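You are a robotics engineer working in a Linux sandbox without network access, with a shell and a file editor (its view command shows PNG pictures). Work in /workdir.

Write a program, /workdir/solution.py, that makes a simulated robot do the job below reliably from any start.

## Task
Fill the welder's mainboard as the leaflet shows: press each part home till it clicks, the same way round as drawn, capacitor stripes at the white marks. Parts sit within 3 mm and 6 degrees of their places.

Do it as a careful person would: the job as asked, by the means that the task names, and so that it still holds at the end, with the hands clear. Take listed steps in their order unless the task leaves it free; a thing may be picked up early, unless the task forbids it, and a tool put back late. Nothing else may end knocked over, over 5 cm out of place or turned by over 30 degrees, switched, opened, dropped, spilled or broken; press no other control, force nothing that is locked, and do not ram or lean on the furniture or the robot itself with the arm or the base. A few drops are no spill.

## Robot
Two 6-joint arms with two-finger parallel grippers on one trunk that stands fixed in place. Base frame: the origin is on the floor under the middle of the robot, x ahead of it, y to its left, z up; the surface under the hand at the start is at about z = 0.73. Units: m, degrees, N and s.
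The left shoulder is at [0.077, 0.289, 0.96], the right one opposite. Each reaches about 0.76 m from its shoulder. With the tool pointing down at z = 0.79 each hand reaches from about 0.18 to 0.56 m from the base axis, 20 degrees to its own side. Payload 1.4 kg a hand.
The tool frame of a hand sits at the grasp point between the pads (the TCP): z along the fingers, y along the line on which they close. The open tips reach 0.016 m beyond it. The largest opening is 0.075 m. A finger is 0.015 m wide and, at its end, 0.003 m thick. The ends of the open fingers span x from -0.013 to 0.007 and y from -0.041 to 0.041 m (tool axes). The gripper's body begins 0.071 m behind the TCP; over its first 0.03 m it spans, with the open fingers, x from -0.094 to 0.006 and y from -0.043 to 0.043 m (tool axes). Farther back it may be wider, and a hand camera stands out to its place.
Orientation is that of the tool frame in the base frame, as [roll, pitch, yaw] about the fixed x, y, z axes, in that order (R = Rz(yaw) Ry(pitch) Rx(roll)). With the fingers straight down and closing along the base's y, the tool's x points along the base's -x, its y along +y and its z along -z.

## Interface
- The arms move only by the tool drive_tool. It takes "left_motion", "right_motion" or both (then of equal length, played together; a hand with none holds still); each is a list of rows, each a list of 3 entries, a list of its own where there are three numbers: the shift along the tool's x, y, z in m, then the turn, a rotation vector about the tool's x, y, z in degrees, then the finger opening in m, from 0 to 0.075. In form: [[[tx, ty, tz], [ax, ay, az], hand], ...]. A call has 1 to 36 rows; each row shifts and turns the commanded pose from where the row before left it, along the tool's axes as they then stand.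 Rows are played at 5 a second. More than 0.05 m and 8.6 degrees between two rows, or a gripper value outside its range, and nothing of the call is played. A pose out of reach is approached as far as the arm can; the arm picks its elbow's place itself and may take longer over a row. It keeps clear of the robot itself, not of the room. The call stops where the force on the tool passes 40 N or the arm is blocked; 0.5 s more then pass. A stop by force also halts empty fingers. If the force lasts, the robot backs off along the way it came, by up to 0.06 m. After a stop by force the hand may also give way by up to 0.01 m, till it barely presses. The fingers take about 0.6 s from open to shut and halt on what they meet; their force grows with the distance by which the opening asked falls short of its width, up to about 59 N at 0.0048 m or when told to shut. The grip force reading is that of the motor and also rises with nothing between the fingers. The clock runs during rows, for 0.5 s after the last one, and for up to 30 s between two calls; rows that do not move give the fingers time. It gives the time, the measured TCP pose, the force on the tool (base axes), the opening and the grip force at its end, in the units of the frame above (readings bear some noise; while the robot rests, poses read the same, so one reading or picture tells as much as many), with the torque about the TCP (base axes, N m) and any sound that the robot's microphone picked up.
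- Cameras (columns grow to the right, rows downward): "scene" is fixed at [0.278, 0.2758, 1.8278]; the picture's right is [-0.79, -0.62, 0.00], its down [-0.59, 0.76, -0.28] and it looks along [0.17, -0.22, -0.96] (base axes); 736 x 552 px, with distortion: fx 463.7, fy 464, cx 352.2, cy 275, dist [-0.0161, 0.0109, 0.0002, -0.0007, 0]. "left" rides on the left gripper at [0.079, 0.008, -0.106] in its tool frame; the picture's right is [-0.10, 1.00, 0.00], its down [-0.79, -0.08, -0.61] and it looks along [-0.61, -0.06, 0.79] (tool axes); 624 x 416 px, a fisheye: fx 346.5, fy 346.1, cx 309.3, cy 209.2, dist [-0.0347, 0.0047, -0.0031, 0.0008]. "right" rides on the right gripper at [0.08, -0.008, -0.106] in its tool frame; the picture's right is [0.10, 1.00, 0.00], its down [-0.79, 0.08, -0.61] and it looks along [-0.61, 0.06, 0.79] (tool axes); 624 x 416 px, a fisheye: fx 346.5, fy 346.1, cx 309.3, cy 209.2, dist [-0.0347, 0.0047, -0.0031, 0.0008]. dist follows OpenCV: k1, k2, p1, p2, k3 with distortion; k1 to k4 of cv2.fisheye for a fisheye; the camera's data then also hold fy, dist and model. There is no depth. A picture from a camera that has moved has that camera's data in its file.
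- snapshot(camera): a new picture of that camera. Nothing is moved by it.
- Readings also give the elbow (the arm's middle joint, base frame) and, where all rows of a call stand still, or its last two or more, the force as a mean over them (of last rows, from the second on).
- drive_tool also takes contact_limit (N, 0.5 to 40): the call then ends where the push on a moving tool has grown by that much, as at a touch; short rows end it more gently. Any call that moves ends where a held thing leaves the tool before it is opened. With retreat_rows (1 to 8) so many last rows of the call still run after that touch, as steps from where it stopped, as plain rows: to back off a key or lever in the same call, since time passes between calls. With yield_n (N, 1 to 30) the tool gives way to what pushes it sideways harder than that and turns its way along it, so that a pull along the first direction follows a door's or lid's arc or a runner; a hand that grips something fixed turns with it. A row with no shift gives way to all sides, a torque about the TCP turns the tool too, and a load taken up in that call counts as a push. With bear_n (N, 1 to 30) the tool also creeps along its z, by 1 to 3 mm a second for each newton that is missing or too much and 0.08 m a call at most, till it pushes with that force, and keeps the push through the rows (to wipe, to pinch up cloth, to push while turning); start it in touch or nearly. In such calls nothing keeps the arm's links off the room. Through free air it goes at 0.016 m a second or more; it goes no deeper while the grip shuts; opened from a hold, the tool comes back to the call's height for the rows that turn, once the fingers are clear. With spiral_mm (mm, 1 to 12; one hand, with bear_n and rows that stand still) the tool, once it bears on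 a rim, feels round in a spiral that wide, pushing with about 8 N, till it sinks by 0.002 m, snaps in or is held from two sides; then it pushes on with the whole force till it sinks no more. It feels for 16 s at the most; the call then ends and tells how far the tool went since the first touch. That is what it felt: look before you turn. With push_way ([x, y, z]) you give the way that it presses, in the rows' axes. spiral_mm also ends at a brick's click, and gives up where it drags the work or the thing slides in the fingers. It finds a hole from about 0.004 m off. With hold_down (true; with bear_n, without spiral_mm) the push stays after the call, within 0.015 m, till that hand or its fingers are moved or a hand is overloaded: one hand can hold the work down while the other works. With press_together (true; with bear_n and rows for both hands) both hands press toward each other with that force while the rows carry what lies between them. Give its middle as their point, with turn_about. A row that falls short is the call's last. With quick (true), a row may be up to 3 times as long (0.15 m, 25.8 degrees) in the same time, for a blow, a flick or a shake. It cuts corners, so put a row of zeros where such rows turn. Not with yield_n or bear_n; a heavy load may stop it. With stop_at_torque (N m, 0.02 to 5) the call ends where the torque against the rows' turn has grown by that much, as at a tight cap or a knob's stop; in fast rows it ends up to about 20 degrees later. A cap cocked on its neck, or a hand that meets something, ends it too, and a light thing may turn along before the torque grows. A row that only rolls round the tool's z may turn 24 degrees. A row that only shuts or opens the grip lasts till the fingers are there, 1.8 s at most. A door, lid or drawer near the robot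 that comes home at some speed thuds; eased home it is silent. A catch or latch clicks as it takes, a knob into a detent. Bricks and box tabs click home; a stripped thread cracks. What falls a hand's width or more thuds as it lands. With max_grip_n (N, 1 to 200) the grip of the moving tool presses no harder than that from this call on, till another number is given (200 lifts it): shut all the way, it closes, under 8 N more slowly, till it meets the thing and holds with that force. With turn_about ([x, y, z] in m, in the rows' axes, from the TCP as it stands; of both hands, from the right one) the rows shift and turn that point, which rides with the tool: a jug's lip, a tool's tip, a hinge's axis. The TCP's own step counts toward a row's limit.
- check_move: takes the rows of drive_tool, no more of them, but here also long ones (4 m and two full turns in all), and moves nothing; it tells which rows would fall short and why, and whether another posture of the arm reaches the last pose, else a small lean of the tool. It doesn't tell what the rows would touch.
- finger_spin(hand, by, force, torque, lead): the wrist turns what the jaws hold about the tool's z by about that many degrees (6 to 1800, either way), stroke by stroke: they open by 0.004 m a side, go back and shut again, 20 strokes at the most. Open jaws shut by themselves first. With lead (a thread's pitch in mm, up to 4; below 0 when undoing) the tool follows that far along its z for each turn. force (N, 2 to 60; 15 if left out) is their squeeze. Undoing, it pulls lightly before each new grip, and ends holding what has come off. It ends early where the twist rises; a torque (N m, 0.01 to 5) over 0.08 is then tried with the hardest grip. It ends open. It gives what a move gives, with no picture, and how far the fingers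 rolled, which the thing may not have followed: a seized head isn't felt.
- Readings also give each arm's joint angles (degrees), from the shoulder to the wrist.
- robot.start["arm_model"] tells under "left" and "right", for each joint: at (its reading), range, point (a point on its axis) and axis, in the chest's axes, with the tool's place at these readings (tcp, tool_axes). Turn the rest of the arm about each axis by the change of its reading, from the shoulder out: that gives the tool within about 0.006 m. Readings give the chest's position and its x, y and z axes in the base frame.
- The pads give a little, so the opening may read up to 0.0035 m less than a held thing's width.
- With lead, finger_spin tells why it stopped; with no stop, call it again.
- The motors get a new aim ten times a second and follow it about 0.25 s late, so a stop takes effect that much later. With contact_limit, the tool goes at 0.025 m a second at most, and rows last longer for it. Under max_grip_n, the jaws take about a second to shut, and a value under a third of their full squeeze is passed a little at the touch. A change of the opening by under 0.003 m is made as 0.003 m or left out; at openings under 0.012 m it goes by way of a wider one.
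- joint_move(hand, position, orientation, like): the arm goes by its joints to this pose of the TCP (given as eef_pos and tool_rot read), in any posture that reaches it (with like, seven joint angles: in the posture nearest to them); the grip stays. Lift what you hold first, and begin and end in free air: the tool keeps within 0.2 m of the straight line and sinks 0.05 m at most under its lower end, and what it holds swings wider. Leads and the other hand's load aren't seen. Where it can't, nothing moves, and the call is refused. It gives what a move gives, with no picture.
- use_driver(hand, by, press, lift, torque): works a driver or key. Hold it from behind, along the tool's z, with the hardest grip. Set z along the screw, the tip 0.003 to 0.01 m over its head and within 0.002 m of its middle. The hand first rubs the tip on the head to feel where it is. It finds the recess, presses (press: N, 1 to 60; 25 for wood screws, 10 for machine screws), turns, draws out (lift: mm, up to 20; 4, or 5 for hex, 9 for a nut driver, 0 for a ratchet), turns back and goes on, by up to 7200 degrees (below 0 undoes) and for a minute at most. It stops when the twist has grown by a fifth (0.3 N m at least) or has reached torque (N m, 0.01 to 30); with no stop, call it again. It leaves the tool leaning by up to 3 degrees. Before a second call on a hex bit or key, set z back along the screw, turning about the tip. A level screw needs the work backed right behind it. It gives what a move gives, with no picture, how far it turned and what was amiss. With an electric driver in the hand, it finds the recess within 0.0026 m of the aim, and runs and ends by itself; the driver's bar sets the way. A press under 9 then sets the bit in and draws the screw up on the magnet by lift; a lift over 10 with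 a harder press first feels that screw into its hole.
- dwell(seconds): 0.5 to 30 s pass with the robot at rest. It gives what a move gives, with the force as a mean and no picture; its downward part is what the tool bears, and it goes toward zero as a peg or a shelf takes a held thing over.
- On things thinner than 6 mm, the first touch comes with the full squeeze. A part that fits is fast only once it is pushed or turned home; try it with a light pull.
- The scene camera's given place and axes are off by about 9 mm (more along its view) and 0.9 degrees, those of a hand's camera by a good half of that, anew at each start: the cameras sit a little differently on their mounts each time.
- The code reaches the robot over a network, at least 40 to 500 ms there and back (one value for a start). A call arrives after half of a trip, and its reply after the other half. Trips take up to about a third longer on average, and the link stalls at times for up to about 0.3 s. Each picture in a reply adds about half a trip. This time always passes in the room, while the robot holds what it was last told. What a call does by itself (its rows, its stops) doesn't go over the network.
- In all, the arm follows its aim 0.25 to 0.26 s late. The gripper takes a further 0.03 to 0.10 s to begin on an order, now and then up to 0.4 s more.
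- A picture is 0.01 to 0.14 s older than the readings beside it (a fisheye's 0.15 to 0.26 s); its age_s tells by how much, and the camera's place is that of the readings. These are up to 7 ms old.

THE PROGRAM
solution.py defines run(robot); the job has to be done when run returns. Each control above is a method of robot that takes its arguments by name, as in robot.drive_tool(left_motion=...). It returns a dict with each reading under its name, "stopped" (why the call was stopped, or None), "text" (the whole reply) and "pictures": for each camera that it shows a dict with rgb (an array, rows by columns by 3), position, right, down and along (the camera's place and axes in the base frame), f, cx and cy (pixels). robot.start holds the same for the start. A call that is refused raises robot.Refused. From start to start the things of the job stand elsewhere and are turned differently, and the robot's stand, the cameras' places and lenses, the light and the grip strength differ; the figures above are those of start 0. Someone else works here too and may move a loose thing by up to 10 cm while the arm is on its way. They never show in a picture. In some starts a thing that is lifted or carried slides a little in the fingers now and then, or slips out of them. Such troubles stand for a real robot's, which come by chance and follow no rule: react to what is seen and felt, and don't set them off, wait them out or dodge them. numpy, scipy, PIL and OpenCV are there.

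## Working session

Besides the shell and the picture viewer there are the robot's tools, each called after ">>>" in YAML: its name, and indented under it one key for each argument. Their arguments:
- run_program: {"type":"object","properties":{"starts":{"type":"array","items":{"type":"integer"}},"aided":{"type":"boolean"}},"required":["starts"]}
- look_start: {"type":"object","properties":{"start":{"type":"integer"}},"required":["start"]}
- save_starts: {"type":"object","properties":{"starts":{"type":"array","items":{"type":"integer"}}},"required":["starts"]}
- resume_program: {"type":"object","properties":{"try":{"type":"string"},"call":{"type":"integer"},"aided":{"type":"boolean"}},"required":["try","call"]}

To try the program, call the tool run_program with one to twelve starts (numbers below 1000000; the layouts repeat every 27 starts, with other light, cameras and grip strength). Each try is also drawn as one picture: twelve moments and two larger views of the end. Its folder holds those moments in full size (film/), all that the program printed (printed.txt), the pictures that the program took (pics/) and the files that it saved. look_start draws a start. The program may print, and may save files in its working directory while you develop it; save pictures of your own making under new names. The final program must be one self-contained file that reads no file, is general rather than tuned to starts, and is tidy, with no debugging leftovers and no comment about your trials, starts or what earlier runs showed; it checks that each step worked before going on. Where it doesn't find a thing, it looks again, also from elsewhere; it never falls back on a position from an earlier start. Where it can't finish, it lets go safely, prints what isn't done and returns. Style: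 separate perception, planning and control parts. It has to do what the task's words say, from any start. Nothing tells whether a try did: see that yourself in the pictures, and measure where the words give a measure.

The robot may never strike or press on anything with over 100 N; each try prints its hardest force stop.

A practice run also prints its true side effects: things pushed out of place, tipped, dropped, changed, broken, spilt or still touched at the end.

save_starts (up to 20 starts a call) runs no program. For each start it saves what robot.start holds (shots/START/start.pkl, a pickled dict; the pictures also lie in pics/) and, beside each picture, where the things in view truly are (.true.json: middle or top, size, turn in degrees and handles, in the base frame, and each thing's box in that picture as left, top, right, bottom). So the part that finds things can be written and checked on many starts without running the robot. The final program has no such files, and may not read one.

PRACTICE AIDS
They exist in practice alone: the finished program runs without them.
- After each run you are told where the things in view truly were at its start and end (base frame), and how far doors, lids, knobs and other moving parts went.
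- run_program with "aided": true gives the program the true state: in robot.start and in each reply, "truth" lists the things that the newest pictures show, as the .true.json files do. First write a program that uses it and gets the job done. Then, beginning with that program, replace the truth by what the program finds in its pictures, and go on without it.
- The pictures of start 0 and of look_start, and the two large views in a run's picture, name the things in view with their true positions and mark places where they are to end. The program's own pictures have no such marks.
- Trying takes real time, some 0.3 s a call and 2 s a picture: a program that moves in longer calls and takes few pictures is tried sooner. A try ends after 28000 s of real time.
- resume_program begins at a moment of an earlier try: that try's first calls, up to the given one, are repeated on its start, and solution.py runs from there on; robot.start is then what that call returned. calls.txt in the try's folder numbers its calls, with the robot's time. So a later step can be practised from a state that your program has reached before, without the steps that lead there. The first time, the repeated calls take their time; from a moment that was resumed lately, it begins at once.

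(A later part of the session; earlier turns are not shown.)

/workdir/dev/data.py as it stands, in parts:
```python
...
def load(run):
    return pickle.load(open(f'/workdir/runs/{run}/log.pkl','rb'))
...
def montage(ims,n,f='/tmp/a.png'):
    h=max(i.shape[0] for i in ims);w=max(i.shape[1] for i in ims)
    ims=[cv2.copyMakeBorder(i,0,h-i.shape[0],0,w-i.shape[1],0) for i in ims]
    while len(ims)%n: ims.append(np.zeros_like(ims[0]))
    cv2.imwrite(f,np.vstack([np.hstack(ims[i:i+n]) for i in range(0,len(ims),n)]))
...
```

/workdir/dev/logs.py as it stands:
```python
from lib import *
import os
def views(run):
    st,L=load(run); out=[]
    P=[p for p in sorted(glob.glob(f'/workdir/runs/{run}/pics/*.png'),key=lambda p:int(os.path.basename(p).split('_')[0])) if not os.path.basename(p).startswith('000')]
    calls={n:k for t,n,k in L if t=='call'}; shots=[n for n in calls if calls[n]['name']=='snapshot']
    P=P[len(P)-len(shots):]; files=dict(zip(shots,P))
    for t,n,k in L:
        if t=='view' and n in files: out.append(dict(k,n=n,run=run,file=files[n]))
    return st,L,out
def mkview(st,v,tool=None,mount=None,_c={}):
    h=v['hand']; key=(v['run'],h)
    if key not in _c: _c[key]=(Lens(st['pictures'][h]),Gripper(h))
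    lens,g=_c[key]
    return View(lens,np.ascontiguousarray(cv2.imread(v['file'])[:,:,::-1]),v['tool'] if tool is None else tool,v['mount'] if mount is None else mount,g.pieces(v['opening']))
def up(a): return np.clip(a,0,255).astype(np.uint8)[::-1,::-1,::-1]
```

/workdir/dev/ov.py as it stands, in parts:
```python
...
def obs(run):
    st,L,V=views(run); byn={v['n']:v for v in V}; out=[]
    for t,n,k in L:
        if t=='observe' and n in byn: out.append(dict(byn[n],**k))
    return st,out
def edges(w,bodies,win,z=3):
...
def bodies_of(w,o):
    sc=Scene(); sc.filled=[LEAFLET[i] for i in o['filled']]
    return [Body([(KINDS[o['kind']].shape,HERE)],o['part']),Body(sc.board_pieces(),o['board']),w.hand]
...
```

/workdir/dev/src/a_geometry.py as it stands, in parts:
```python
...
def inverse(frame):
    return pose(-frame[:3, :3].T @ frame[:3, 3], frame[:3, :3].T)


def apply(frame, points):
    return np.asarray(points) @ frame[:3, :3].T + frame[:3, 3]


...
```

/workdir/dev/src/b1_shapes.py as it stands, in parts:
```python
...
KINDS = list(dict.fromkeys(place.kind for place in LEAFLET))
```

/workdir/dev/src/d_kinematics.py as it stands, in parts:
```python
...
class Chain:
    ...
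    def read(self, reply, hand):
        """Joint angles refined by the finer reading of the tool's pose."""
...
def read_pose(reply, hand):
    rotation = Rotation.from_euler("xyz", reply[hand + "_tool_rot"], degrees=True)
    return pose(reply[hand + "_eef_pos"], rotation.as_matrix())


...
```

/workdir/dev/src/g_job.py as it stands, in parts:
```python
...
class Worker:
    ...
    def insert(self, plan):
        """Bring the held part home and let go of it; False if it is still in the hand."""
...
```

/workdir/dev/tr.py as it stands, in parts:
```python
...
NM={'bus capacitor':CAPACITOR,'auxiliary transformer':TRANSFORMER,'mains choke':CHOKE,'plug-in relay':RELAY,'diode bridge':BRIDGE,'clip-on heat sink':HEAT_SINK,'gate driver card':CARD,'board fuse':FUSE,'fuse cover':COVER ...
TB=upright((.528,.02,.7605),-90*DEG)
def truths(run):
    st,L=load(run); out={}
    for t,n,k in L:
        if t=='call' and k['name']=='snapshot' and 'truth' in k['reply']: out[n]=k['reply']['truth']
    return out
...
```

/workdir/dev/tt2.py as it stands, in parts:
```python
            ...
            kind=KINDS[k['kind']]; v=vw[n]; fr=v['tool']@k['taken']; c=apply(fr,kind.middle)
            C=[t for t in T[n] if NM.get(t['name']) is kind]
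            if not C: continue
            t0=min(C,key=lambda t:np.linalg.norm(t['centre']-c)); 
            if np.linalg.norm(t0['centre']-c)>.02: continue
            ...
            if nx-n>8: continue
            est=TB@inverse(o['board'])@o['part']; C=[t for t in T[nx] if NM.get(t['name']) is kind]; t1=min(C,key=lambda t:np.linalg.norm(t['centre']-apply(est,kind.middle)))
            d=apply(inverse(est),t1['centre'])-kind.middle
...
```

```bash
cd /workdir/dev; python3 - <<'E'
s=open('tt2.py').read()
s=s.replace("is kind]; t1=min(","is kind]\n            if not C: continue\n            t1=min(")
open('tt2.py','w').write(s)
E
OMP_NUM_THREADS=1 python3 tt2.py
```

```text
fuse
  s0 42 tool tilt 10 shut: true tilt 0 z 0.0000 carry: true tilt 1 est [-1.4  0.8] true-est [ 0.3 -0.4 -0.2]
  s1 42 tool tilt 10 shut: true tilt 3 z 0.0000 carry: true tilt 3 est [-14.   -0.3] true-est [ 0.6 -0.9 -0.2]
  s1 77 tool tilt 16 shut: true tilt 0 z 0.0000 carry: true tilt 2 est [-1.6  0. ] true-est [ 0.2 -0.1 -0.3]
  s2 52 tool tilt 10 shut: true tilt 0 z 0.0000 carry: true tilt 2 est [-34.6   0.5] true-est [-0.2  1.4 -1.3]
fuse cover
  s0 121 tool tilt 20 shut: true tilt 0 z 0.0000 carry: true tilt 2 est [0.8 1.1] true-est [ 0.1  0.1 -1.4]
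  s1 102 tool tilt 20 shut: true tilt 0 z 0.0000 carry: true tilt 2 est [ 0.7 -0.6] true-est [-0.3  0.7 -2.1]
  s2 127 tool tilt 20 shut: true tilt 0 z 0.0000 carry: true tilt 3 est [ 0.9 -0.9] true-est [-0.2 -0.2 -2.3]
  s3 130 tool tilt 19 shut: true tilt 0 z 0.0000 carry: true tilt 3 est [-0.1  0.5] true-est [-0.1  0.4 -1.1]
diode bridge
  s0 153 tool tilt 20 shut: true tilt 0 z -0.0005 carry: true tilt 1 est [-0.6 -0.1] true-est [-1.  -3.7  1. ]
  s0 269 tool tilt 20 shut: true tilt 0 z -0.0005 carry: true tilt 1 est [-0.9  0. ] true-est [-0.7 -3.5  0.4]
  s1 133 tool tilt 20 shut: true tilt 0 z 0.0005 carry: true tilt 1 est [ 0.1 -0.8] true-est [-0.9 -3.9  0. ]
  s2 182 tool tilt 20 shut: true tilt 0 z 0.0005 carry: true tilt 1 est [-0.2  0.9] true-est [-1.  -4.8  0.7]
  s3 177 tool tilt 20 shut: true tilt 0 z 0.0005 carry: true tilt 0 est [-0.5  0. ] true-est [ 0.2 -2.3  0.8]
relay
  s0 301 tool tilt 20 shut: true tilt 0 z 0.0000 carry: true tilt 3 est [0.  0.1] true-est [-0.9 -0.  -3.1]
  s0 335 tool tilt 35 shut: true tilt 1 z 0.0000 carry: true tilt 1 est [1.3 0.5] true-est [-0.6 -1.6 -2.2]
  s1 165 tool tilt 20 shut: true tilt 0 z 0.0000 carry: true tilt 0 est [-3.2 -0.1] true-est [-0.3  1.2 -3.3]
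  s1 200 tool tilt 25 shut: true tilt 0 z 0.0000 carry: true tilt 0 est [-0.1 -0.1] true-est [ 0.1  0.5 -1.5]
  s2 216 tool tilt 20 shut: true tilt 0 z 0.0000 carry: true tilt 5 est [-0.4  0.2] true-est [ 0.1  2.7 -0.9]
  s3 207 tool tilt 20 shut: true tilt 0 z 0.0000 carry: true tilt 5 est [0.1 0. ] true-est [ 0.1  0.9 -1.7]
  s3 311 tool tilt 20 shut: true tilt 0 z 0.0000 carry: true tilt 0 est [-3.8 -0.2] true-est [-0.2  0.2 -2.4]
  s3 344 tool tilt 20 shut: true tilt 0 z 0.0000 carry: true tilt 1 est [-2.3 -0.1] true-est [ 0.6  1.2 -1.3]
heat sink
  s0 634 tool tilt 30 shut: true tilt 0 z 0.0000 carry: true tilt 0 est [0.2 0.4] true-est [ 1.5 -0.5 -0.6]
  s0 667 tool tilt 35 shut: true tilt 0 z 0.0000 carry: true tilt 0 est [0.8 0.2] true-est [ 1.4 -2.4 -0.3]
  s1 537 tool tilt 39 shut: true tilt 0 z 0.0000 carry: true tilt 1 est [2.  0.1] true-est [0.6 1.1 0.4]
  s1 621 tool tilt 30 shut: true tilt 0 z 0.0000 carry: true tilt 1 est [ 1.2 -0.4] true-est [ 0.8  0.6 -0. ]
  s1 668 tool tilt 20 shut: true tilt 0 z 0.0000 carry: true tilt 0 est [-0.9  0.4] true-est [ 0.8  0.6 -3. ]
  s2 458 tool tilt 25 shut: true tilt 0 z 0.0000 carry: true tilt 0 est [0.8 0.4] true-est [0.3 1.3 1.4]
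  s2 560 tool tilt 25 shut: true tilt 0 z 0.0000 carry: true tilt 0 est [-2.3  0.3] true-est [ 0.6  1.8 -2.3]
  s2 651 tool tilt 25 shut: true tilt 0 z 0.0000 carry: true tilt 1 est [0.3 0. ] true-est [0.9 0.3 0.8]
  s2 742 tool tilt 31 shut: true tilt 0 z 0.0000 carry: true tilt 1 est [0.8 0.4] true-est [ 0.8 -1.2 -0. ]
  s3 728 tool tilt 30 shut: true tilt 0 z 0.0000 carry: true tilt 2 est [2.9 1.7] true-est [ 1.4 -0.1 -0.3]
  s3 818 tool tilt 30 shut: true tilt 0 z 0.0000 carry: true tilt 2 est [2.9 1.3] true-est [ 1.4 -0.7 -0.4]
  s3 881 tool tilt 40 shut: true tilt 0 z 0.0000 carry: true tilt 1 est [0.  0.3] true-est [ 0.2 -0.8  0.2]
gate card
  s0 699 tool tilt 25 shut: true tilt 0 z 0.0000 carry: true tilt 1 est [-0.1  0. ] true-est [ 1.1 -1.  -0.6]
  s0 793 tool tilt 25 shut: true tilt 0 z 0.0000 carry: true tilt 1 est [-0.7 -0.1] true-est [ 1.1 -3.9 -1.5]
  s0 899 tool tilt 25 shut: true tilt 0 z 0.0000 carry: true tilt 1 est [-0.2  0.2] true-est [ 1.1 -2.3 -1.5]
  s0 1003 tool tilt 20 shut: true tilt 0 z 0.0000 carry: true tilt 2 est [-0.4 -0.1] true-est [ 0.   1.2 -1.9]
  s1 805 tool tilt 25 shut: true tilt 0 z 0.0000 carry: true tilt 2 est [-0.6 -0.1] true-est [ 0.2 -1.4 -1. ]
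  s1 906 tool tilt 25 shut: true tilt 0 z 0.0000 carry: true tilt 1 est [-0.3  0.4] true-est [ 0.1 -0.7 -1.1]
  s1 937 tool tilt 21 shut: true tilt 0 z 0.0000 carry: true tilt 1 est [ 0.1 -0.2] true-est [ 0.9  0.7 -0.7]
  s2 774 tool tilt 25 shut: true tilt 0 z 0.0000 carry: true tilt 1 est [-0.6  0.7] true-est [ 0.7 -1.9 -0.7]
  s2 876 tool tilt 25 shut: true tilt 0 z 0.0000 carry: true tilt 1 est [-0.6  0.5] true-est [ 0.8 -1.6 -0.8]
  s2 904 tool tilt 20 shut: true tilt 0 z 0.0000 carry: true tilt 0 est [1.2 0.1] true-est [ 1.3 -1.1 -1.1]
  s3 918 tool tilt 25 shut: true tilt 0 z 0.0000 carry: true tilt 1 est [-1.1  0. ] true-est [ 1.1 -1.5 -1.5]
  s3 1007 tool tilt 25 shut: true tilt 0 z 0.0000 carry: true tilt 0 est [-0.3 -0.1] true-est [ 0.4 -1.6 -1.7]
  s3 1125 tool tilt 20 shut: true tilt 0 z 0.0000 carry: true tilt 1 est [-0.4 -0. ] true-est [ 1.2  0.1 -1. ]
choke
  s0 1052 tool tilt 35 shut: true tilt 0 z 0.0000 carry: true tilt 2 est [-0.8 -0. ] true-est [ 1.2 -4.1  0.5]
  s0 1166 tool tilt 36 shut: true tilt 0 z 0.0000 carry: true tilt 3 est [-1.1 -0.3] true-est [ 1.3 -4.3  0.3]
  s1 975 tool tilt 31 shut: true tilt 0 z 0.0000 carry: true tilt 2 est [-1.8  0.9] true-est [ 1.2 -3.4 -0.3]
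  s2 938 tool tilt 31 shut: true tilt 0 z 0.0000 carry: true tilt 3 est [-1.4 -0.3] true-est [ 0.4 -3.1  0.3]
  s2 1026 tool tilt 30 shut: true tilt 0 z 0.0000 carry: true tilt 2 est [-1.1  0.2] true-est [ 1.8 -4.8 -0.2]
  s2 1126 tool tilt 30 shut: true tilt 0 z 0.0000 carry: true tilt 2 est [-0.2  0.3] true-est [ 1.3 -4.8 -0.8]
  s2 1210 tool tilt 30 shut: true tilt 0 z 0.0000 carry: true tilt 2 est [0.1 0.5] true-est [ 1.1 -4.3  0.1]
  s3 1156 tool tilt 35 shut: true tilt 0 z 0.0000 carry: true tilt 8 est [-1.6 -0.4] true-est [ 11.3 -28.  -22. ]
  s3 1264 tool tilt 35 shut: true tilt 0 z 0.0000 carry: true tilt 4 est [-1.6 -0.3] true-est [ 0.4 -1.7  0.4]
transformer
  s0 1207 tool tilt 34 shut: true tilt 0 z -0.0005 carry: true tilt 2 est [-2.1 -0.6] true-est [ 1.8 -2.7 -1.3]
  s1 1130 tool tilt 35 shut: true tilt 0 z 0.0005 carry: true tilt 2 est [-1.7 -0.1] true-est [ 1.  -0.5 -1.5]
  s2 1320 tool tilt 30 shut: true tilt 0 z -0.0005 carry: true tilt 1 est [-0.5  0.3] true-est [ 1.7 -1.8 -0.7]
  s2 1423 tool tilt 30 shut: true tilt 0 z 0.0005 carry: true tilt 2 est [-1.1  0. ] true-est [ 0.8 -2.5  0.8]
  s2 1526 tool tilt 30 shut: true tilt 0 z -0.0005 carry: true tilt 1 est [-0.2  0.5] true-est [ 1.4 -3.2 -0.9]
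  s3 1429 tool tilt 35 shut: true tilt 0 z 0.0005 carry: true tilt 1 est [-0.1  1. ] true-est [ 0.8 -0.8 -0.9]
capacitor
  s0 1240 tool tilt 39 shut: true tilt 0 z 0.0000 carry: true tilt 0 est [ 0.7 -0.7] true-est [-1.2 -4.9  1.5]
  s0 1281 tool tilt 35 shut: true tilt 0 z 0.0000 carry: true tilt 1 est [-0.5  0.2] true-est [-1.5 -2.9 -0.7]
  s0 1314 tool tilt 29 shut: true tilt 0 z 0.0000 carry: true tilt 1 est [-1.1  0.1] true-est [-0.7 -3.5 -0.6]
  s0 1349 tool tilt 35 shut: true tilt 0 z 0.0000 carry: true tilt 5 est [-2.5  2.7] true-est [ 0.1  0.5 -0.8]
  s1 1248 tool tilt 39 shut: true tilt 0 z 0.0000 carry: true tilt 3 est [-2.3  1.8] true-est [-2.2 -0.9  0.5]
  s1 1370 tool tilt 40 shut: true tilt 0 z 0.0000 carry: true tilt 2 est [-1.6  0.6] true-est [-0.5 -2.2  1.2]
  s1 1483 tool tilt 39 shut: true tilt 0 z 0.0000 carry: true tilt 2 est [-1.9  1.1] true-est [-1.8 -1.6 -0.2]
  s1 1520 tool tilt 36 shut: true tilt 0 z 0.0000 carry: true tilt 2 est [-0.8  0.6] true-est [-1.3 -2.8 -0.8]
  s1 1558 tool tilt 34 shut: true tilt 0 z 0.0000 carry: true tilt 1 est [-0.8  0.5] true-est [-1.5 -2.8 -1.2]
  s1 1588 tool tilt 30 shut: true tilt 0 z 0.0000 carry: true tilt 1 est [-0.6 -0.1] true-est [ 0.8 -0.2 -0.1]
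  s2 1568 tool tilt 35 shut: true tilt 0 z 0.0000 carry: true tilt 2 est [-1.1  1. ] true-est [-1.  -2.3  2.5]
  s3 1569 tool tilt 39 shut: true tilt 0 z 0.0000 carry: true tilt 1 est [-0.1  0.1] true-est [-1.  -1.8 -0.9]
  s3 1688 tool tilt 40 shut: true tilt 0 z 0.0000 carry: true tilt 0 est [0.5 0.2] true-est [-0.7 -1.6 -0.8]
  s3 1728 tool tilt 35 shut: true tilt 1 z 0.0000 carry: true tilt 1 est [-0.2  0.3] true-est [-0.7 -1.1 -0.5]
  s3 1761 tool tilt 30 shut: true tilt 0 z 0.0010 carry: true tilt 1 est [ 0.3 -0. ] true-est [ 0.2 -2.1 -0.7]
  s3 1796 tool tilt 35 shut: true tilt 0 z 0.0000 carry: true tilt 3 est [-1.4 -0. ] true-est [ 0.3 -2.  -0.8]
```

```bash
cd /workdir/runs; grep -n -E 'DROPPED|search|no plan' 013_*/say.txt | cut -c1-100; python3 - <<'E'
import pickle,re,glob
for run in sorted(glob.glob('01[013]_start*')):
    st,L=pickle.load(open(f'{run}/log.pkl','rb'))
    last={}
    for t,n,k in L:
        if t=='call':
            r=k['reply']; tx=r.get('text','')
            extra=[l for l in tx.split('\n') if not re.match(r'(clock|left_|right_|chest|left joints|right joints|stops so far|heard: (snap|pop)|stopped in row \d+ \(\w+ hand\): the (arm was blocked|force on)|out of reach)',l) and l.strip() and k['name']!='snapshot']
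            if extra: print(run,n,k['name'],extra)
E
```

```text
013_start1/say.txt:316: 760 search
013_start1/say.txt:317: 794 RESULT Q2 no plan
013_start1/say.txt:434:1081 search
013_start1/say.txt:436:1117 RESULT L1 no plan
013_start2/say.txt:134: 307 search
013_start2/say.txt:137: 314 search
013_start2/say.txt:138: 319 RESULT K1 no plan
013_start3/say.txt:466:1113 search
013_start3/say.txt:573:1364 search
013_start3/say.txt:575:1400 RESULT L1 no plan
013_start3/say.txt:620:1522 search
013_start3/say.txt:621:1556 RESULT T1 no plan
011_start1 265 drive_tool ['left hand out of reach, approached as far as the arm can: row 19 (row 19: joint 4 at its end (1 is at the shoulder); short by 0.006 m and 2.0 degrees)']
011_start1 282 drive_tool ['left hand out of reach, approached as far as the arm can: row 8 (row 8: joint 4 at its end (1 is at the shoulder); short by 0.01 m and 3.0 degrees)']
011_start1 284 drive_tool ["left hand out of reach, approached as far as the arm can: row 9 (row 9: the arm would meet the robot's body; short by 0.02 m and 0.0 degrees)"]
011_start1 287 drive_tool ['left hand out of reach, approached as far as the arm can: row 7 (row 7: joint 4 at its end (1 is at the shoulder); short by 0.017 m and 4.0 degrees)']
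011_start1 292 drive_tool ["left hand out of reach, approached as far as the arm can: row 9 (row 9: the arm would meet the robot's body; short by 0.036 m and 0.0 degrees)"]
011_start1 305 drive_tool ['left hand out of reach, approached as far as the arm can: row 33 (row 33: joint 4 at its end (1 is at the shoulder); short by 0.005 m and 0.0 degrees)']
011_start3 511 drive_tool ['right hand out of reach, approached as far as the arm can: row 1 (row 1: joint 3 at its end (1 is at the shoulder); short by 0.01 m and 0.0 degrees)']
011_start3 512 drive_tool ['right hand out of reach, approached as far as the arm can: row 1 (row 1: joint 3 at its end (1 is at the shoulder); short by 0.019 m and 1.0 degrees)']
011_start3 529 drive_tool ["right hand out of reach, approached as far as the arm can: row 17 (row 17: the arm would meet the robot's body; short by 0.012 m and 0.0 degrees)"]
011_start3 534 drive_tool ['heard: thud']
011_start4 165 drive_tool ["left hand out of reach, approached as far as the arm can: row 4 (row 4: the arm would meet the robot's body; short by 0.006 m and 1.0 degrees)"]
011_start4 203 drive_tool ["right hand out of reach, approached as far as the arm can: row 1 (row 1: the arm can't take that pose from this posture; short by 0.008 m and 1.0 degrees)"]
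011_start4 214 drive_tool ["right hand out of reach, approached as far as the arm can: row 7 (row 7: the arm would meet the robot's body; short by 0.033 m and 1.0 degrees)"]
011_start4 217 drive_tool ["right hand out of reach, approached as far as the arm can: row 1 (row 1: the arm would meet the robot's body; short by 0.004 m and 1.0 degrees)"]
011_start4 220 drive_tool ["right hand out of reach, approached as far as the arm can: row 1 (row 1: the arm would meet the robot's body; short by 0.008 m and 1.0 degrees)"]
011_start4 225 drive_tool ["right hand out of reach, approached as far as the arm can: row 1 (row 1: the arm would meet the robot's body; short by 0.007 m and 2.0 degrees)"]
011_start4 229 drive_tool ["right hand out of reach, approached as far as the arm can: row 1 (row 1: the arm would meet the robot's body; short by 0.007 m and 2.0 degrees)"]
011_start4 232 drive_tool ["right hand out of reach, approached as far as the arm can: row 1 (row 1: the arm would meet the robot's body; short by 0.008 m and 3.0 degrees)"]
011_start4 235 drive_tool ["right hand out of reach, approached as far as the arm can: row 1 (row 1: the arm would meet the robot's body; short by 0.007 m and 2.0 degrees)"]
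011_start4 238 drive_tool ["right hand out of reach, approached as far as the arm can: row 1 (row 1: the arm would meet the robot's body; short by 0.008 m and 3.0 degrees)"]
011_start4 241 drive_tool ["right hand out of reach, approached as far as the arm can: row 1 (row 1: the arm would meet the robot's body; short by 0.007 m and 2.0 degrees)"]
011_start4 251 drive_tool ["right hand out of reach, approached as far as the arm can: row 6 (row 6: the arm would meet the robot's body; short by 0.007 m and 1.0 degrees)"]
011_start4 434 drive_tool ["right hand out of reach, approached as far as the arm can: row 8 (row 8: the arm would meet the robot's body; short by 0.043 m and 0.0 degrees)"]
011_start4 437 drive_tool ["right hand out of reach, approached as far as the arm can: row 1 (row 1: the arm would meet the robot's body; short by 0.004 m and 2.0 degrees)"]
011_start4 440 drive_tool ["right hand out of reach, approached as far as the arm can: row 1 (row 1: the arm would meet the robot's body; short by 0.008 m and 1.0 degrees)"]
013_start0 768 drive_tool ["right hand out of reach, approached as far as the arm can: row 8 (row 8: the arm would meet the robot's body; short by 0.016 m and 0.0 degrees)"]
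013_start0 936 drive_tool ["right hand out of reach, approached as far as the arm can: row 10 (row 10: the arm would meet the robot's body; short by 0.043 m and 1.0 degrees)"]
013_start0 951 drive_tool ['right hand out of reach, approached as far as the arm can: row 5 (row 5: joint 4 at its end (1 is at the shoulder); short by 0.009 m and 2.0 degrees)']
013_start0 1108 drive_tool ['right hand out of reach, approached as far as the arm can: row 7 (row 7: joint 4 at its end (1 is at the shoulder); short by 0.02 m and 3.0 degrees)']
013_start0 1128 drive_tool ['right hand out of reach, approached as far as the arm can: row 3 (row 3: joint 4 at its end (1 is at the shoulder); short by 0.012 m and 1.0 degrees)']
013_start0 1148 drive_tool ["right hand out of reach, approached as far as the arm can: row 4 (row 4: the arm can't take that pose from this posture; short by 0.012 m and 1.0 degrees)"]
013_start0 1149 drive_tool ['right hand out of reach, approached as far as the arm can: row 1 (row 1: joint 4 at its end (1 is at the shoulder); short by 0.02 m and 5.0 degrees)']
013_start0 1150 drive_tool ['right hand out of reach, approached as far as the arm can: row 1 (row 1: joint 4 at its end (1 is at the shoulder); short by 0.015 m and 2.0 degrees)']
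013_start0 1151 drive_tool ['right hand out of reach, approached as far as the arm can: row 1 (row 1: joint 4 at its end (1 is at the shoulder); short by 0.012 m and 3.0 degrees)']
013_start0 1152 drive_tool ['right hand out of reach, approached as far as the arm can: row 1 (row 1: joint 4 at its end (1 is at the shoulder); short by 0.012 m and 3.0 degrees)']
013_start0 1246 drive_tool ['left hand out of reach, approached as far as the arm can: row 1 (row 1: the arm is stretched; short by 0.022 m and 2.0 degrees)']
013_start1 269 drive_tool ["right hand out of reach, approached as far as the arm can: row 6 (row 6: the arm can't take that pose from this posture; short by 0.009 m and 0.0 degrees)"]
013_start1 741 drive_tool ["right hand out of reach, approached as far as the arm can: row 4 (row 4: the arm would meet the robot's body; short by 0.004 m and 0.0 degrees)"]
013_start1 744 drive_tool ["right hand out of reach, approached as far as the arm can: row 1 (row 1: the arm would meet the robot's body; short by 0.004 m and 0.0 degrees)"]
013_start1 747 drive_tool ["right hand out of reach, approached as far as the arm can: row 1 (row 1: the arm would meet the robot's body; short by 0.004 m and 0.0 degrees)"]
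013_start1 750 drive_tool ["right hand out of reach, approached as far as the arm can: row 1 (row 1: the arm would meet the robot's body; short by 0.004 m and 1.0 degrees)"]
013_start1 753 drive_tool ["right hand out of reach, approached as far as the arm can: row 2 (row 2: the arm would meet the robot's body; short by 0.004 m and 1.0 degrees)"]
013_start1 1024 drive_tool ['right hand out of reach, approached as far as the arm can: row 5 (row 5: joint 3, 4 at its end (1 is at the shoulder); short by 0.019 m and 3.0 degrees)']
013_start1 1110 drive_tool ['left hand out of reach, approached as far as the arm can: row 5 (row 5: joint 4 at its end (1 is at the shoulder); short by 0.01 m and 1.0 degrees)']
013_start1 1259 drive_tool ['left hand out of reach, approached as far as the arm can: row 1 (row 1: the arm is stretched; short by 0.012 m and 2.0 degrees)']
013_start1 1283 drive_tool ['left hand out of reach, approached as far as the arm can: row 12 (row 12: joint 3 at its end (1 is at the shoulder); short by 0.007 m and 2.0 degrees)']
013_start1 1284 drive_tool ['left hand out of reach, approached as far as the arm can: row 2 (row 2: joint 3 at its end (1 is at the shoulder); short by 0.009 m and 3.0 degrees)']
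013_start1 1305 drive_tool ["left hand out of reach, approached as far as the arm can: row 1 (row 1: the arm can't take that pose from this posture; short by 0.011 m and 3.0 degrees)"]
013_start1 1311 drive_tool ["left hand out of reach, approached as far as the arm can: row 4 (row 4: the arm can't take that pose from this posture; short by 0.012 m and 1.0 degrees)"]
013_start1 1321 drive_tool ['left hand out of reach, approached as far as the arm can: row 18 (row 18: joint 3 at its end (1 is at the shoulder); short by 0.012 m and 3.0 degrees)']
013_start1 1400 drive_tool ["left hand out of reach, approached as far as the arm can: row 3 (row 3: the arm can't take that pose from this posture; short by 0.008 m and 3.0 degrees)"]
013_start1 1423 drive_tool ["left hand out of reach, approached as far as the arm can: row 6 (row 6: the arm can't take that pose from this posture; short by 0.011 m and 2.0 degrees)"]
013_start1 1425 drive_tool ["left hand out of reach, approached as far as the arm can: row 7 (row 7: the arm can't take that pose from this posture; short by 0.026 m and 5.0 degrees)"]
013_start1 1434 drive_tool ["left hand out of reach, approached as far as the arm can: row 2 (row 2: the arm can't take that pose from this posture; short by 0.008 m and 2.0 degrees)"]
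013_start1 1449 drive_tool ['left hand out of reach, approached as far as the arm can: row 6 (row 6: joint 4 at its end (1 is at the shoulder); short by 0.023 m and 5.0 degrees)']
013_start1 1458 drive_tool ["left hand out of reach, approached as far as the arm can: row 10 (row 10: the arm would meet the robot's body; short by 0.034 m and 1.0 degrees)"]
013_start2 807 drive_tool ["right hand out of reach, approached as far as the arm can: row 9 (row 9: the arm would meet the robot's body; short by 0.017 m and 0.0 degrees)"]
013_start2 828 drive_tool ["right hand out of reach, approached as far as the arm can: row 9 (row 9: the arm would meet the robot's body; short by 0.019 m and 0.0 degrees)"]
013_start2 981 drive_tool ['right hand out of reach, approached as far as the arm can: row 7 (row 7: joint 4 at its end (1 is at the shoulder); short by 0.029 m and 4.0 degrees)']
013_start2 1094 drive_tool ['right hand out of reach, approached as far as the arm can: row 7 (row 7: joint 4 at its end (1 is at the shoulder); short by 0.01 m and 2.0 degrees)']
013_start2 1180 drive_tool ["right hand out of reach, approached as far as the arm can: row 4 (row 4: the arm can't take that pose from this posture; short by 0.031 m and 6.0 degrees)"]
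013_start2 1188 drive_tool ['right hand out of reach, approached as far as the arm can: row 11 (row 11: joint 3 at its end (1 is at the shoulder); short by 0.012 m and 3.0 degrees)']
013_start2 1477 drive_tool ['right hand out of reach, approached as far as the arm can: row 7 (row 7: joint 4 at its end (1 is at the shoulder); short by 0.011 m and 2.0 degrees)']
013_start2 1479 drive_tool ["right hand out of reach, approached as far as the arm can: row 8 (row 8: the arm can't take that pose from this posture; short by 0.009 m and 2.0 degrees)"]
013_start2 1480 drive_tool ["right hand out of reach, approached as far as the arm can: row 6 (row 6: the arm can't take that pose from this posture; short by 0.008 m and 2.0 degrees)"]
013_start2 1497 drive_tool ["right hand out of reach, approached as far as the arm can: row 7 (row 7: the arm can't take that pose from this posture; short by 0.022 m and 4.0 degrees)"]
013_start2 1503 drive_tool ["right hand out of reach, approached as far as the arm can: row 3 (row 3: the arm can't take that pose from this posture; short by 0.009 m and 2.0 degrees)"]
013_start2 1647 drive_tool ["left hand out of reach, approached as far as the arm can: row 6 (row 6: the arm can't take that pose from this posture; short by 0.026 m and 5.0 degrees)"]
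013_start2 1657 drive_tool ['left hand out of reach, approached as far as the arm can: row 1 (row 1: joint 3 at its end (1 is at the shoulder); short by 0.006 m and 1.0 degrees)']
013_start2 1665 drive_tool ['left hand out of reach, approached as far as the arm can: row 3 (row 3: joint 3 at its end (1 is at the shoulder); short by 0.011 m and 3.0 degrees)']
013_start2 1670 drive_tool ['left hand out of reach, approached as far as the arm can: row 1 (row 1: joint 3, 4 at its end (1 is at the shoulder); short by 0.037 m and 7.0 degrees)']
013_start3 977 drive_tool ['right hand out of reach, approached as far as the arm can: row 5 (row 5: joint 4 at its end (1 is at the shoulder); short by 0.01 m and 2.0 degrees)']
013_start3 1034 drive_tool ['right hand out of reach, approached as far as the arm can: row 16 (row 16: joint 2, 3 at its end (1 is at the shoulder); short by 0.01 m and 2.0 degrees)']
013_start3 1076 drive_tool ["right hand out of reach, approached as far as the arm can: row 5 (row 5: the arm can't take that pose from this posture; short by 0.011 m and 2.0 degrees)"]
013_start3 1097 drive_tool ['right hand out of reach, approached as far as the arm can: row 20 (row 20: joint 3 at its end (1 is at the shoulder); short by 0.023 m and 5.0 degrees)']
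013_start3 1233 drive_tool ["right hand out of reach, approached as far as the arm can: row 4 (row 4: the arm can't take that pose from this posture; short by 0.008 m and 2.0 degrees)"]
013_start3 1319 drive_tool ["right hand out of reach, approached as far as the arm can: row 6 (row 6: the arm can't take that pose from this posture; short by 0.009 m and 1.0 degrees)"]
013_start3 1321 drive_tool ["right hand out of reach, approached as far as the arm can: row 6 (row 6: the arm can't take that pose from this posture; short by 0.019 m and 3.0 degrees)"]
013_start3 1355 drive_tool ['right hand out of reach, approached as far as the arm can: row 5 (row 5: joint 4 at its end (1 is at the shoulder); short by 0.012 m and 1.0 degrees)']
013_start3 1393 drive_tool ['left hand out of reach, approached as far as the arm can: row 5 (row 5: joint 4 at its end (1 is at the shoulder); short by 0.01 m and 1.0 degrees)']
013_start3 1463 drive_tool ["right hand out of reach, approached as far as the arm can: row 9 (row 9: the arm would meet the robot's body; short by 0.009 m and 0.0 degrees)"]
013_start3 1496 drive_tool ["right hand out of reach, approached as far as the arm can: row 5 (row 5: the arm can't take that pose from this posture; short by 0.009 m and 2.0 degrees)"]
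013_start3 1575 drive_tool ['left hand out of reach, approached as far as the arm can: row 1 (row 1: the arm is stretched; short by 0.012 m and 1.0 degrees)']
013_start3 1616 drive_tool ["left hand out of reach, approached as far as the arm can: row 10 (row 10: the arm would meet the robot's body; short by 0.035 m and 0.0 degrees)"]
013_start3 1640 drive_tool ["left hand out of reach, approached as far as the arm can: row 7 (row 7: the arm would meet the robot's body; short by 0.028 m and 1.0 degrees)"]
```

```bash
cd /workdir/runs; awk '$1>=1144 && $1<=1260' 013_start3/say.txt | sed -e 's/; the commanded pose is now the measured one//' | cut -c1-130 | head -50; cd ../dev; OMP_NUM_THREADS=1 python3 tt.py 3:1150:1200
```

```text
1144 end    [-0.1 -1.7 -0.9] [-0.4  0.1 -1.4] b0.68 p0.86/0.38 -12.2 SNAP
1144 RESULT G2 0
1146 PLAN L1 right tilt 35 cost 1.2 [ 0.673 -0.317  0.723] 
1148 look True [] [-1.5 -0.3  2.   0.5 -1.3  0.4] 0.7
1150 down [-1.1  3.  -3.  -0.1  0.3  0.2] [ 1.7 -0.1  0.2  0.7 -2.5  0.4] 0.68
1153 down [-1.   1.6 -3.  -0.2  0.3  0.1] [-0.   0.6 -0.6  0.9 -2.4 -0.1] 0.73
1155 shut 35.9 [-0.1  0.1 -1.  -0.7 -0.1 -0.4]
1162 hover  [-4.3 -4.2 19. ] [-10.1   3.8   0.1] b0.21 p0.67/0.69 3.0 
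1164 hover  [  1.3 -10.5   5.5] [-13.1   2.   -0.6] b0.85 p0.51/0.52 9.2 
1168 aim    [-2.8 -2.4  6.6] [-8.3  4.4 -0.1]  
1171 touch  [-3.8 -4.6  3.3] [-8.5  5.1  0.7] b0.67 p0.52/0.48 10.9 
1173 sweep  [-0.4 -0.6  3.3] [-8.1  5.1  1.5] b0.87 p0.53/0.49 11.4 
1175 sweep  [-0.6  0.8  3. ] [-8.1  5.2  2.1] b0.86 p0.53/0.45 11.7 
1176 F7     [-0.7  0.9  1.5] [2.1 0.9 0.7]  
1177 F13    [-0.9 -1.9 -0.8] [-0.6 -0.2  1. ]  
1178 F19    [ 1.2 -4.7 -3.5] [-0.8 -0.3  0.9]  
1179 !! stopped in row 3 (right hand): the arm was blocked []
1181 end    [-0.1  4.7  0.9] [3.4 0.8 0.4] b0.74 p0.65/0.46 22.5 
1189 hover  [-5.8 -6.  13. ] [-12.3   5.4   0.5] b0.18 p0.63/0.52 12.8 
1191 hover  [ 0.3 -9.3  4.1] [-16.7   4.4  -0.3] b0.52 p0.65/0.64 -3.8 
1194 aim    [-4.5 -5.9  9.3] [-10.9   5.4  -0.1]  
1197 touch  [-5.6 -6.3  3.3] [-7.5  5.  -0.7] b0.72 p0.60/0.58 2.2 
1199 sweep  [-0.2  3.5  1.7] [-10.1   3.6  -0.3] b0.87 p0.49/0.52 11.9 
1201 sweep  [-0.7 10.8  4.1] [ 7.9  5.9 -1. ] b0.88 p0.44/0.52 17.9 SLIP 
1207 hover  [  6.  -25.7  16.9] [-10.5   5.8  -0.2] b0.85 p0.57/0.57 -0.9 
1209 hover  [-0.4 -7.3 12.8] [-9.   7.1  0.6] b0.87 p0.61/0.59 -1.2 
1210 !! stopped in row 8 (right hand): the arm was blocked []
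1211 !! stopped in row 8 (right hand): the arm was blocked []
1212 !! stopped in row 7 (right hand): the arm was blocked []
1214 !! stopped in row 9 (right hand): the arm was blocked []
1214 aim    [-1.9 -7.  26. ] [-6.   8.3  0.1]  
1217 touch  [  4.4 -14.7   1.5] [-9.   2.6 -0.6] b0.48 p0.48/0.43 7.8 
1219 sweep  [  4.7 -13.4   4.1] [-8.1  2.3 -0.3] b0.53 p0.58/0.50 8.8 
1226 hover  [  2.4 -25.2  20.5] [-13.1   6.2  -0.7] b0.85 p0.64/0.57 6.5 
1228 hover  [  0.6 -19.    3.9] [-10.2   7.3  -0.6] b0.85 p0.60/0.58 4.6 
1229 !! stopped in row 8 (right hand): the arm was blocked []
1230 !! stopped in row 8 (right hand): the arm was blocked []
1231 !! stopped in row 8 (right hand): the arm was blocked []
1232 !! stopped in row 7 (right hand): the arm was blocked []
1233 !! None ["out of reach, approached as far as the arm can: row 4 (row 4: the arm can't take that pose from this posture; short
1235 aim    [  4.3 -22.5  23.9] [-11.5   8.9  -0.5]  
1238 touch  [  5.  -26.7  -0. ] [-12.4   8.5  -0.5] b0.83 p0.53/0.52 4.7 
1240 sweep  [  6.4 -27.6   1.9] [-9.6  9.8 -1.7] b0.83 p0.45/0.51 6.0 SLIP 
1243 RESULT L1 put back
1245 !! stopped in row 9 (right hand): the arm was blocked []
1255 PLAN L1 right tilt 35 cost 1.2 [ 0.581 -0.325  0.727] 
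1257 look True [] [-0.5 -0.5 -1.6  0.4 -2.2  0.1] 0.65
1259 down [ 0.  -1.1  0.7 -0.1 -0.  -0.2] [ 0.5  0.8 -0.3  0.5 -2.5  0.2] 0.67
-- 3:1150:1200
1160        L1 true [ 10.  -31.   35.5] tilt 8 yaw -1.0 | est [-2.7 -2.9 56.6] [-1.6 -0.5  2.6] free [-2.7 -3.9 56.8] 2.0
1162 hover  L1 true [-5.  10.  40.5] tilt 9 yaw -1.0 | est [-2.8  1.  16.4] [-11.2   5.6   0.2] free [-2.8  1.  16.1] -9.3
1164 hover  L1 true [  3.  -10.    8.5] tilt 13 yaw -2.0 | est [ 2.1 -4.9  7.2] [-13.1   2.   -0.6] free [ 2.5 -6.4  8.4] -2.8
1171 touch  L1 true [-1.  -4.   5.5] tilt 9 yaw -1.0 | est [-1.6 -1.2  5.5] [-8.5  5.1  0.7] free [-1.4 -0.6  5.8] 2.1
1173 sweep  L1 true [ 2.  -0.   5.5] tilt 9 yaw -1.0 | est [2.  2.5 5.4] [-8.1  5.1  1.5] free [2.1 3.1 5.9] 3.0
1175 sweep  L1 true [2.  1.  5.5] tilt 9 yaw -1.0 | est [1.9 3.7 5.1] [-8.1  5.2  2.1] free [2.1 4.2 5.8] 3.2
1181 end    L1 true [-0.  -0.   1.5] tilt 0 yaw -2.0 | est [0.2 3.2 0.6] [3.4 0.8 0.4] free [ 0.2 -3.8  4.3] 23.8
1187        L1 true [  5.  -14.   61.5] tilt 4 yaw -1.0 | est [  5.3 -12.1  61. ] [-1.3 -0.9 -0.6] free [  5.3 -12.4  61. ] -0.1
1189 hover  L1 true [-9.  20.  50.5] tilt 11 yaw -1.0 | est [-4.7 -0.8 12.4] [-12.3   6.    1.2] free [-4.7 -4.5 15.5] -0.9
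1191 hover  L1 true [ 3.  -9.   8.5] tilt 15 yaw -2.0 | est [ 2.2 -2.1  6.5] [-16.7   4.4  -0.3] free [ 1.8 -0.8  5.5] -20.3
1197 touch  L1 true [-4.  -5.   5.5] tilt 10 yaw -1.0 | est [-3.6 -3.   5.4] [-7.5  5.  -0.7] free [-3.5 -3.6  5.7] -6.3
1199 sweep  L1 true [2.  2.  4.5] tilt 9 yaw -2.0 | est [1.3 7.8 3.6] [-10.1   3.6  -0.3] free [1.7 5.2 5.4] 3.8
```

```bash
cd /workdir/dev; cat > t9.py <<'E'
from tr import *
run='013_start3'; st,L=load(run); T=truths(run)
rep={n:k['reply'] for t,n,k in L if t=='call'}; vw={n:k for t,n,k in L if t=='view'}
for t,n,o in L:
    if t=='observe' and (1120<n<1200 or 880<n<930):
        kind=KINDS[o['kind']]; v=vw[n]; h=v['hand']; raw=read_pose(rep[n-1],h)
        c=apply(raw@o['grip'],kind.middle); C=[t for t in T[n] if NM.get(t['name']) is kind]; t=min(C,key=lambda t:np.linalg.norm(t['centre']-c))
        print(n,kind.name,'raw-true',(c-t['centre'])*1e3,'model-true',(apply(TB@inverse(o['sboard'])@v['tool']@o['grip'],kind.middle)-t['centre'])*1e3,'q',np.degrees(v['joints']).round(1),'lead',np.degrees(v['command']-v['joints']).round(1))
E
OMP_NUM_THREADS=1 python3 t9.py; OMP_NUM_THREADS=1 python3 - <<'E'
import sys; sys.path.insert(0,'/workdir/dev')
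from ov import *
st,O=obs('013_start3'); ims=[]
for n in (1160,1162):
    o=[o for o in O if o['n']==n][0]; w=mkview(st,o); ims+=edges(w,bodies_of(w,o),(0,0,624,416),1)
montage(ims,2)
E
```

```text
884 heat sink raw-true [ 4.16 -2.49 -5.67] model-true [1.68 1.53 1.8 ] q [ 33.2  44.8  76.5  27.5 110.9  25.7] lead [ 0.3  1.3 -1.2  1.5  1.3  0.8]
886 heat sink raw-true [ 5.75 -0.99 -8.9 ] model-true [ 0.48  0.12 -2.83] q [ 33.7  39.7 101.5  -6.4 113.6  24.8] lead [ 0.4 -2.1  0.8 -1.8  0.8 -1. ]
888 heat sink raw-true [ 6.46 -3.05 -9.29] model-true [-0.15  0.35  0.23] q [ 33.4  41.6 102.   -9.3 112.5  23.9] lead [-0.5  1.3  0.7 -1.7 -1.4 -0.8]
896 heat sink raw-true [ 5.35 -1.32 -9.96] model-true [-0.09  0.29 -0.67] q [ 33.6  42.3 102.   -9.  112.8  24.8] lead [-0.   2.2  0.9  0.3 -0.6  0. ]
898 heat sink raw-true [ 5.57  0.32 -9.85] model-true [ 1.7  -0.72 -0.16] q [ 33.9  43.8 100.   -8.5 112.8  25. ] lead [ 0.4  1.4 -0.6  1.7 -1.   0.7]
900 heat sink raw-true [ 4.85  1.47 -9.26] model-true [0.36 1.15 0.29] q [ 33.9  43.9  99.8  -8.6 112.6  25.2] lead [ 0.6  1.5 -1.5 -2.  -2.1  1.2]
905 heat sink raw-true [-3.52 -1.6  -4.46] model-true [-7.29 -0.38  1.44] q [ 33.2  51.5  81.1  16.  111.   25.5] lead [ 0.  -0.3  0.2  0.7 -0.5 -0.2]
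921 gate card raw-true [ 1.96 -0.57 -3.69] model-true [2.1  1.46 2.63] q [23.1 52.2 58.6 50.1 98.9 19.2] lead [ 0.2  1.9 -2.   1.9 -0.9 -0.8]
923 gate card raw-true [ 3.77 -2.67 -2.52] model-true [3.19 1.22 1.65] q [20.8 66.8 39.7 62.  93.  20.1] lead [-0.4  1.9 -1.9  1.6 -1.2  0.8]
925 gate card raw-true [ 1.86 -2.51 -2.91] model-true [-0.74 -0.52 -0.06] q [20.4 65.6 43.5 56.7 90.9 18.7] lead [-0.4 -1.2  0.4 -1.1 -1.  -1. ]
929 gate card raw-true [ 1.09 -1.34 -3.92] model-true [0.45 1.45 1.12] q [21.1 67.  42.9 58.1 92.6 19.4] lead [-0.1  2.7  0.7 -0.9 -0.2 -0. ]
1128 gate card raw-true [ 0.79 -1.88 -2.98] model-true [0.35 2.13 1.87] q [24.6 47.5 65.9 52.1 98.6 21.9] lead [ 0.1  1.  -0.6  0.8  1.1  0.8]
1130 gate card raw-true [ 0.88 -2.63 -0.95] model-true [0.26 1.17 2.46] q [22.1 60.4 51.4 61.3 91.9 21.7] lead [-0.5  1.6 -1.5  1.5 -1.2 -1. ]
1132 gate card raw-true [ 1.23 -2.59 -0.84] model-true [-0.26  0.32  1.25] q [21.9 61.9 50.9 60.5 91.2 21.2] lead [-0.5  1.9 -1.8 -1.  -1.2 -1.1]
1136 gate card raw-true [ 0.88 -2.64 -1.42] model-true [-0.21 -1.92  0.08] q [21.9 63.1 50.6 60.4 91.8 21.8] lead [ 0.1  2.4  0.8 -1.3 -0.   0. ]
1138 gate card raw-true [ 1.83 -3.66 -1.1 ] model-true [0.07 1.62 0.17] q [21.3 64.5 48.2 61.8 91.6 21. ] lead [-1.2  2.  -0.6 -0.7  1.6 -1.2]
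1140 gate card raw-true [ 2.93 -4.47 -1.4 ] model-true [ 0.84 -0.67  0.13] q [21.2 64.7 47.9 61.9 91.6 20.9] lead [-1.8  2.1 -1.1 -2.1  4.5 -2.2]
1144 gate card raw-true [ 1.26 -3.09 -2.38] model-true [-2.4  -0.44 -0.22] q [24.3 52.8 71.6 41.5 98.8 22.3] lead [ 0.1 -0.2 -0.2  0.2  0.1 -0.1]
1160 choke raw-true [24.77  6.55 17.13] model-true [24.18  9.59 24.54] q [ 21.1  56.1  53.8  44.7 102.   16.8] lead [ 0.1  1.2 -2.   1.   1.1  1. ]
1162 choke raw-true [ -9.45  -6.86 -26.39] model-true [ -9.14  -2.53 -20.22] q [18.7 73.1 27.8 60.1 95.2 18.4] lead [-0.3 -0.1  1.4 -0.5 -1.1  1.1]
1164 choke raw-true [ 8.93 -2.18 -6.31] model-true [ 8.81  2.81 -0.72] q [18.7 70.2 36.  55.1 95.6 18.5] lead [-0.3 -1.5 -0.4 -2.   1.1  0.5]
1171 choke raw-true [ 4.02 -0.95 -7.14] model-true [ 0.5  -0.43 -0.02] q [18.8 64.1 50.2 42.3 94.7 18.4] lead [-0.   2.5  0.5 -0.7 -0.2  0.1]
1173 choke raw-true [ 4.52 -3.35 -7.84] model-true [ 2.85 -0.72 -0.66] q [18.1 65.  48.5 43.  94.5 17.9] lead [-0.9  2.5 -1.1  1.1  0.7 -1.3]
1175 choke raw-true [ 5.66 -4.59 -7.84] model-true [ 3.68 -1.5  -0.17] q [18.  65.4 47.7 43.3 94.6 17.7] lead [-1.9  1.9 -0.3 -1.5  3.6 -1.9]
1181 choke raw-true [ 4.74 -1.5  -7.66] model-true [ 0.56  2.13 -0.43] q [ 21.2  57.   67.9  23.9 103.1  17.8] lead [-0.1 -0.3 -0.4 -0.5  0.   0.1]
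1187 choke raw-true [ 4.76 -3.35 -6.64] model-true [3.45 0.18 0.22] q [ 21.   52.6  60.4  40.  103.1  17.7] lead [-0.  -0.4 -0.7 -0.6 -0.2  0.1]
1189 choke raw-true [-18.95  -9.19 -40.73] model-true [-19.87  -5.64 -35.3 ] q [18.3 75.8 23.3 62.3 93.4 19.2] lead [-0.5 -0.3  0.2  0.2 -1.4  0.7]
1191 choke raw-true [10.72 -0.63 -3.33] model-true [9.28 3.48 1.44] q [18.2 74.2 27.7 59.5 94.5 19.5] lead [-0.3 -2.6  0.4 -2.1  0.9  0.9]
1197 choke raw-true [ 3.98 -0.02 -6.94] model-true [ 0.23 -0.21 -3.2 ] q [19.4 64.  50.4 42.3 95.6 19.7] lead [-0.1  1.6  0.7 -0.7 -0.3 -0. ]
1199 choke raw-true [ 7.76 -2.64 -8.39] model-true [ 6.4  -1.74 -1.73] q [18.3 65.4 47.9 43.  95.4 19. ] lead [-0.8  2.6 -1.8  1.2  0.6 -1.3]
```

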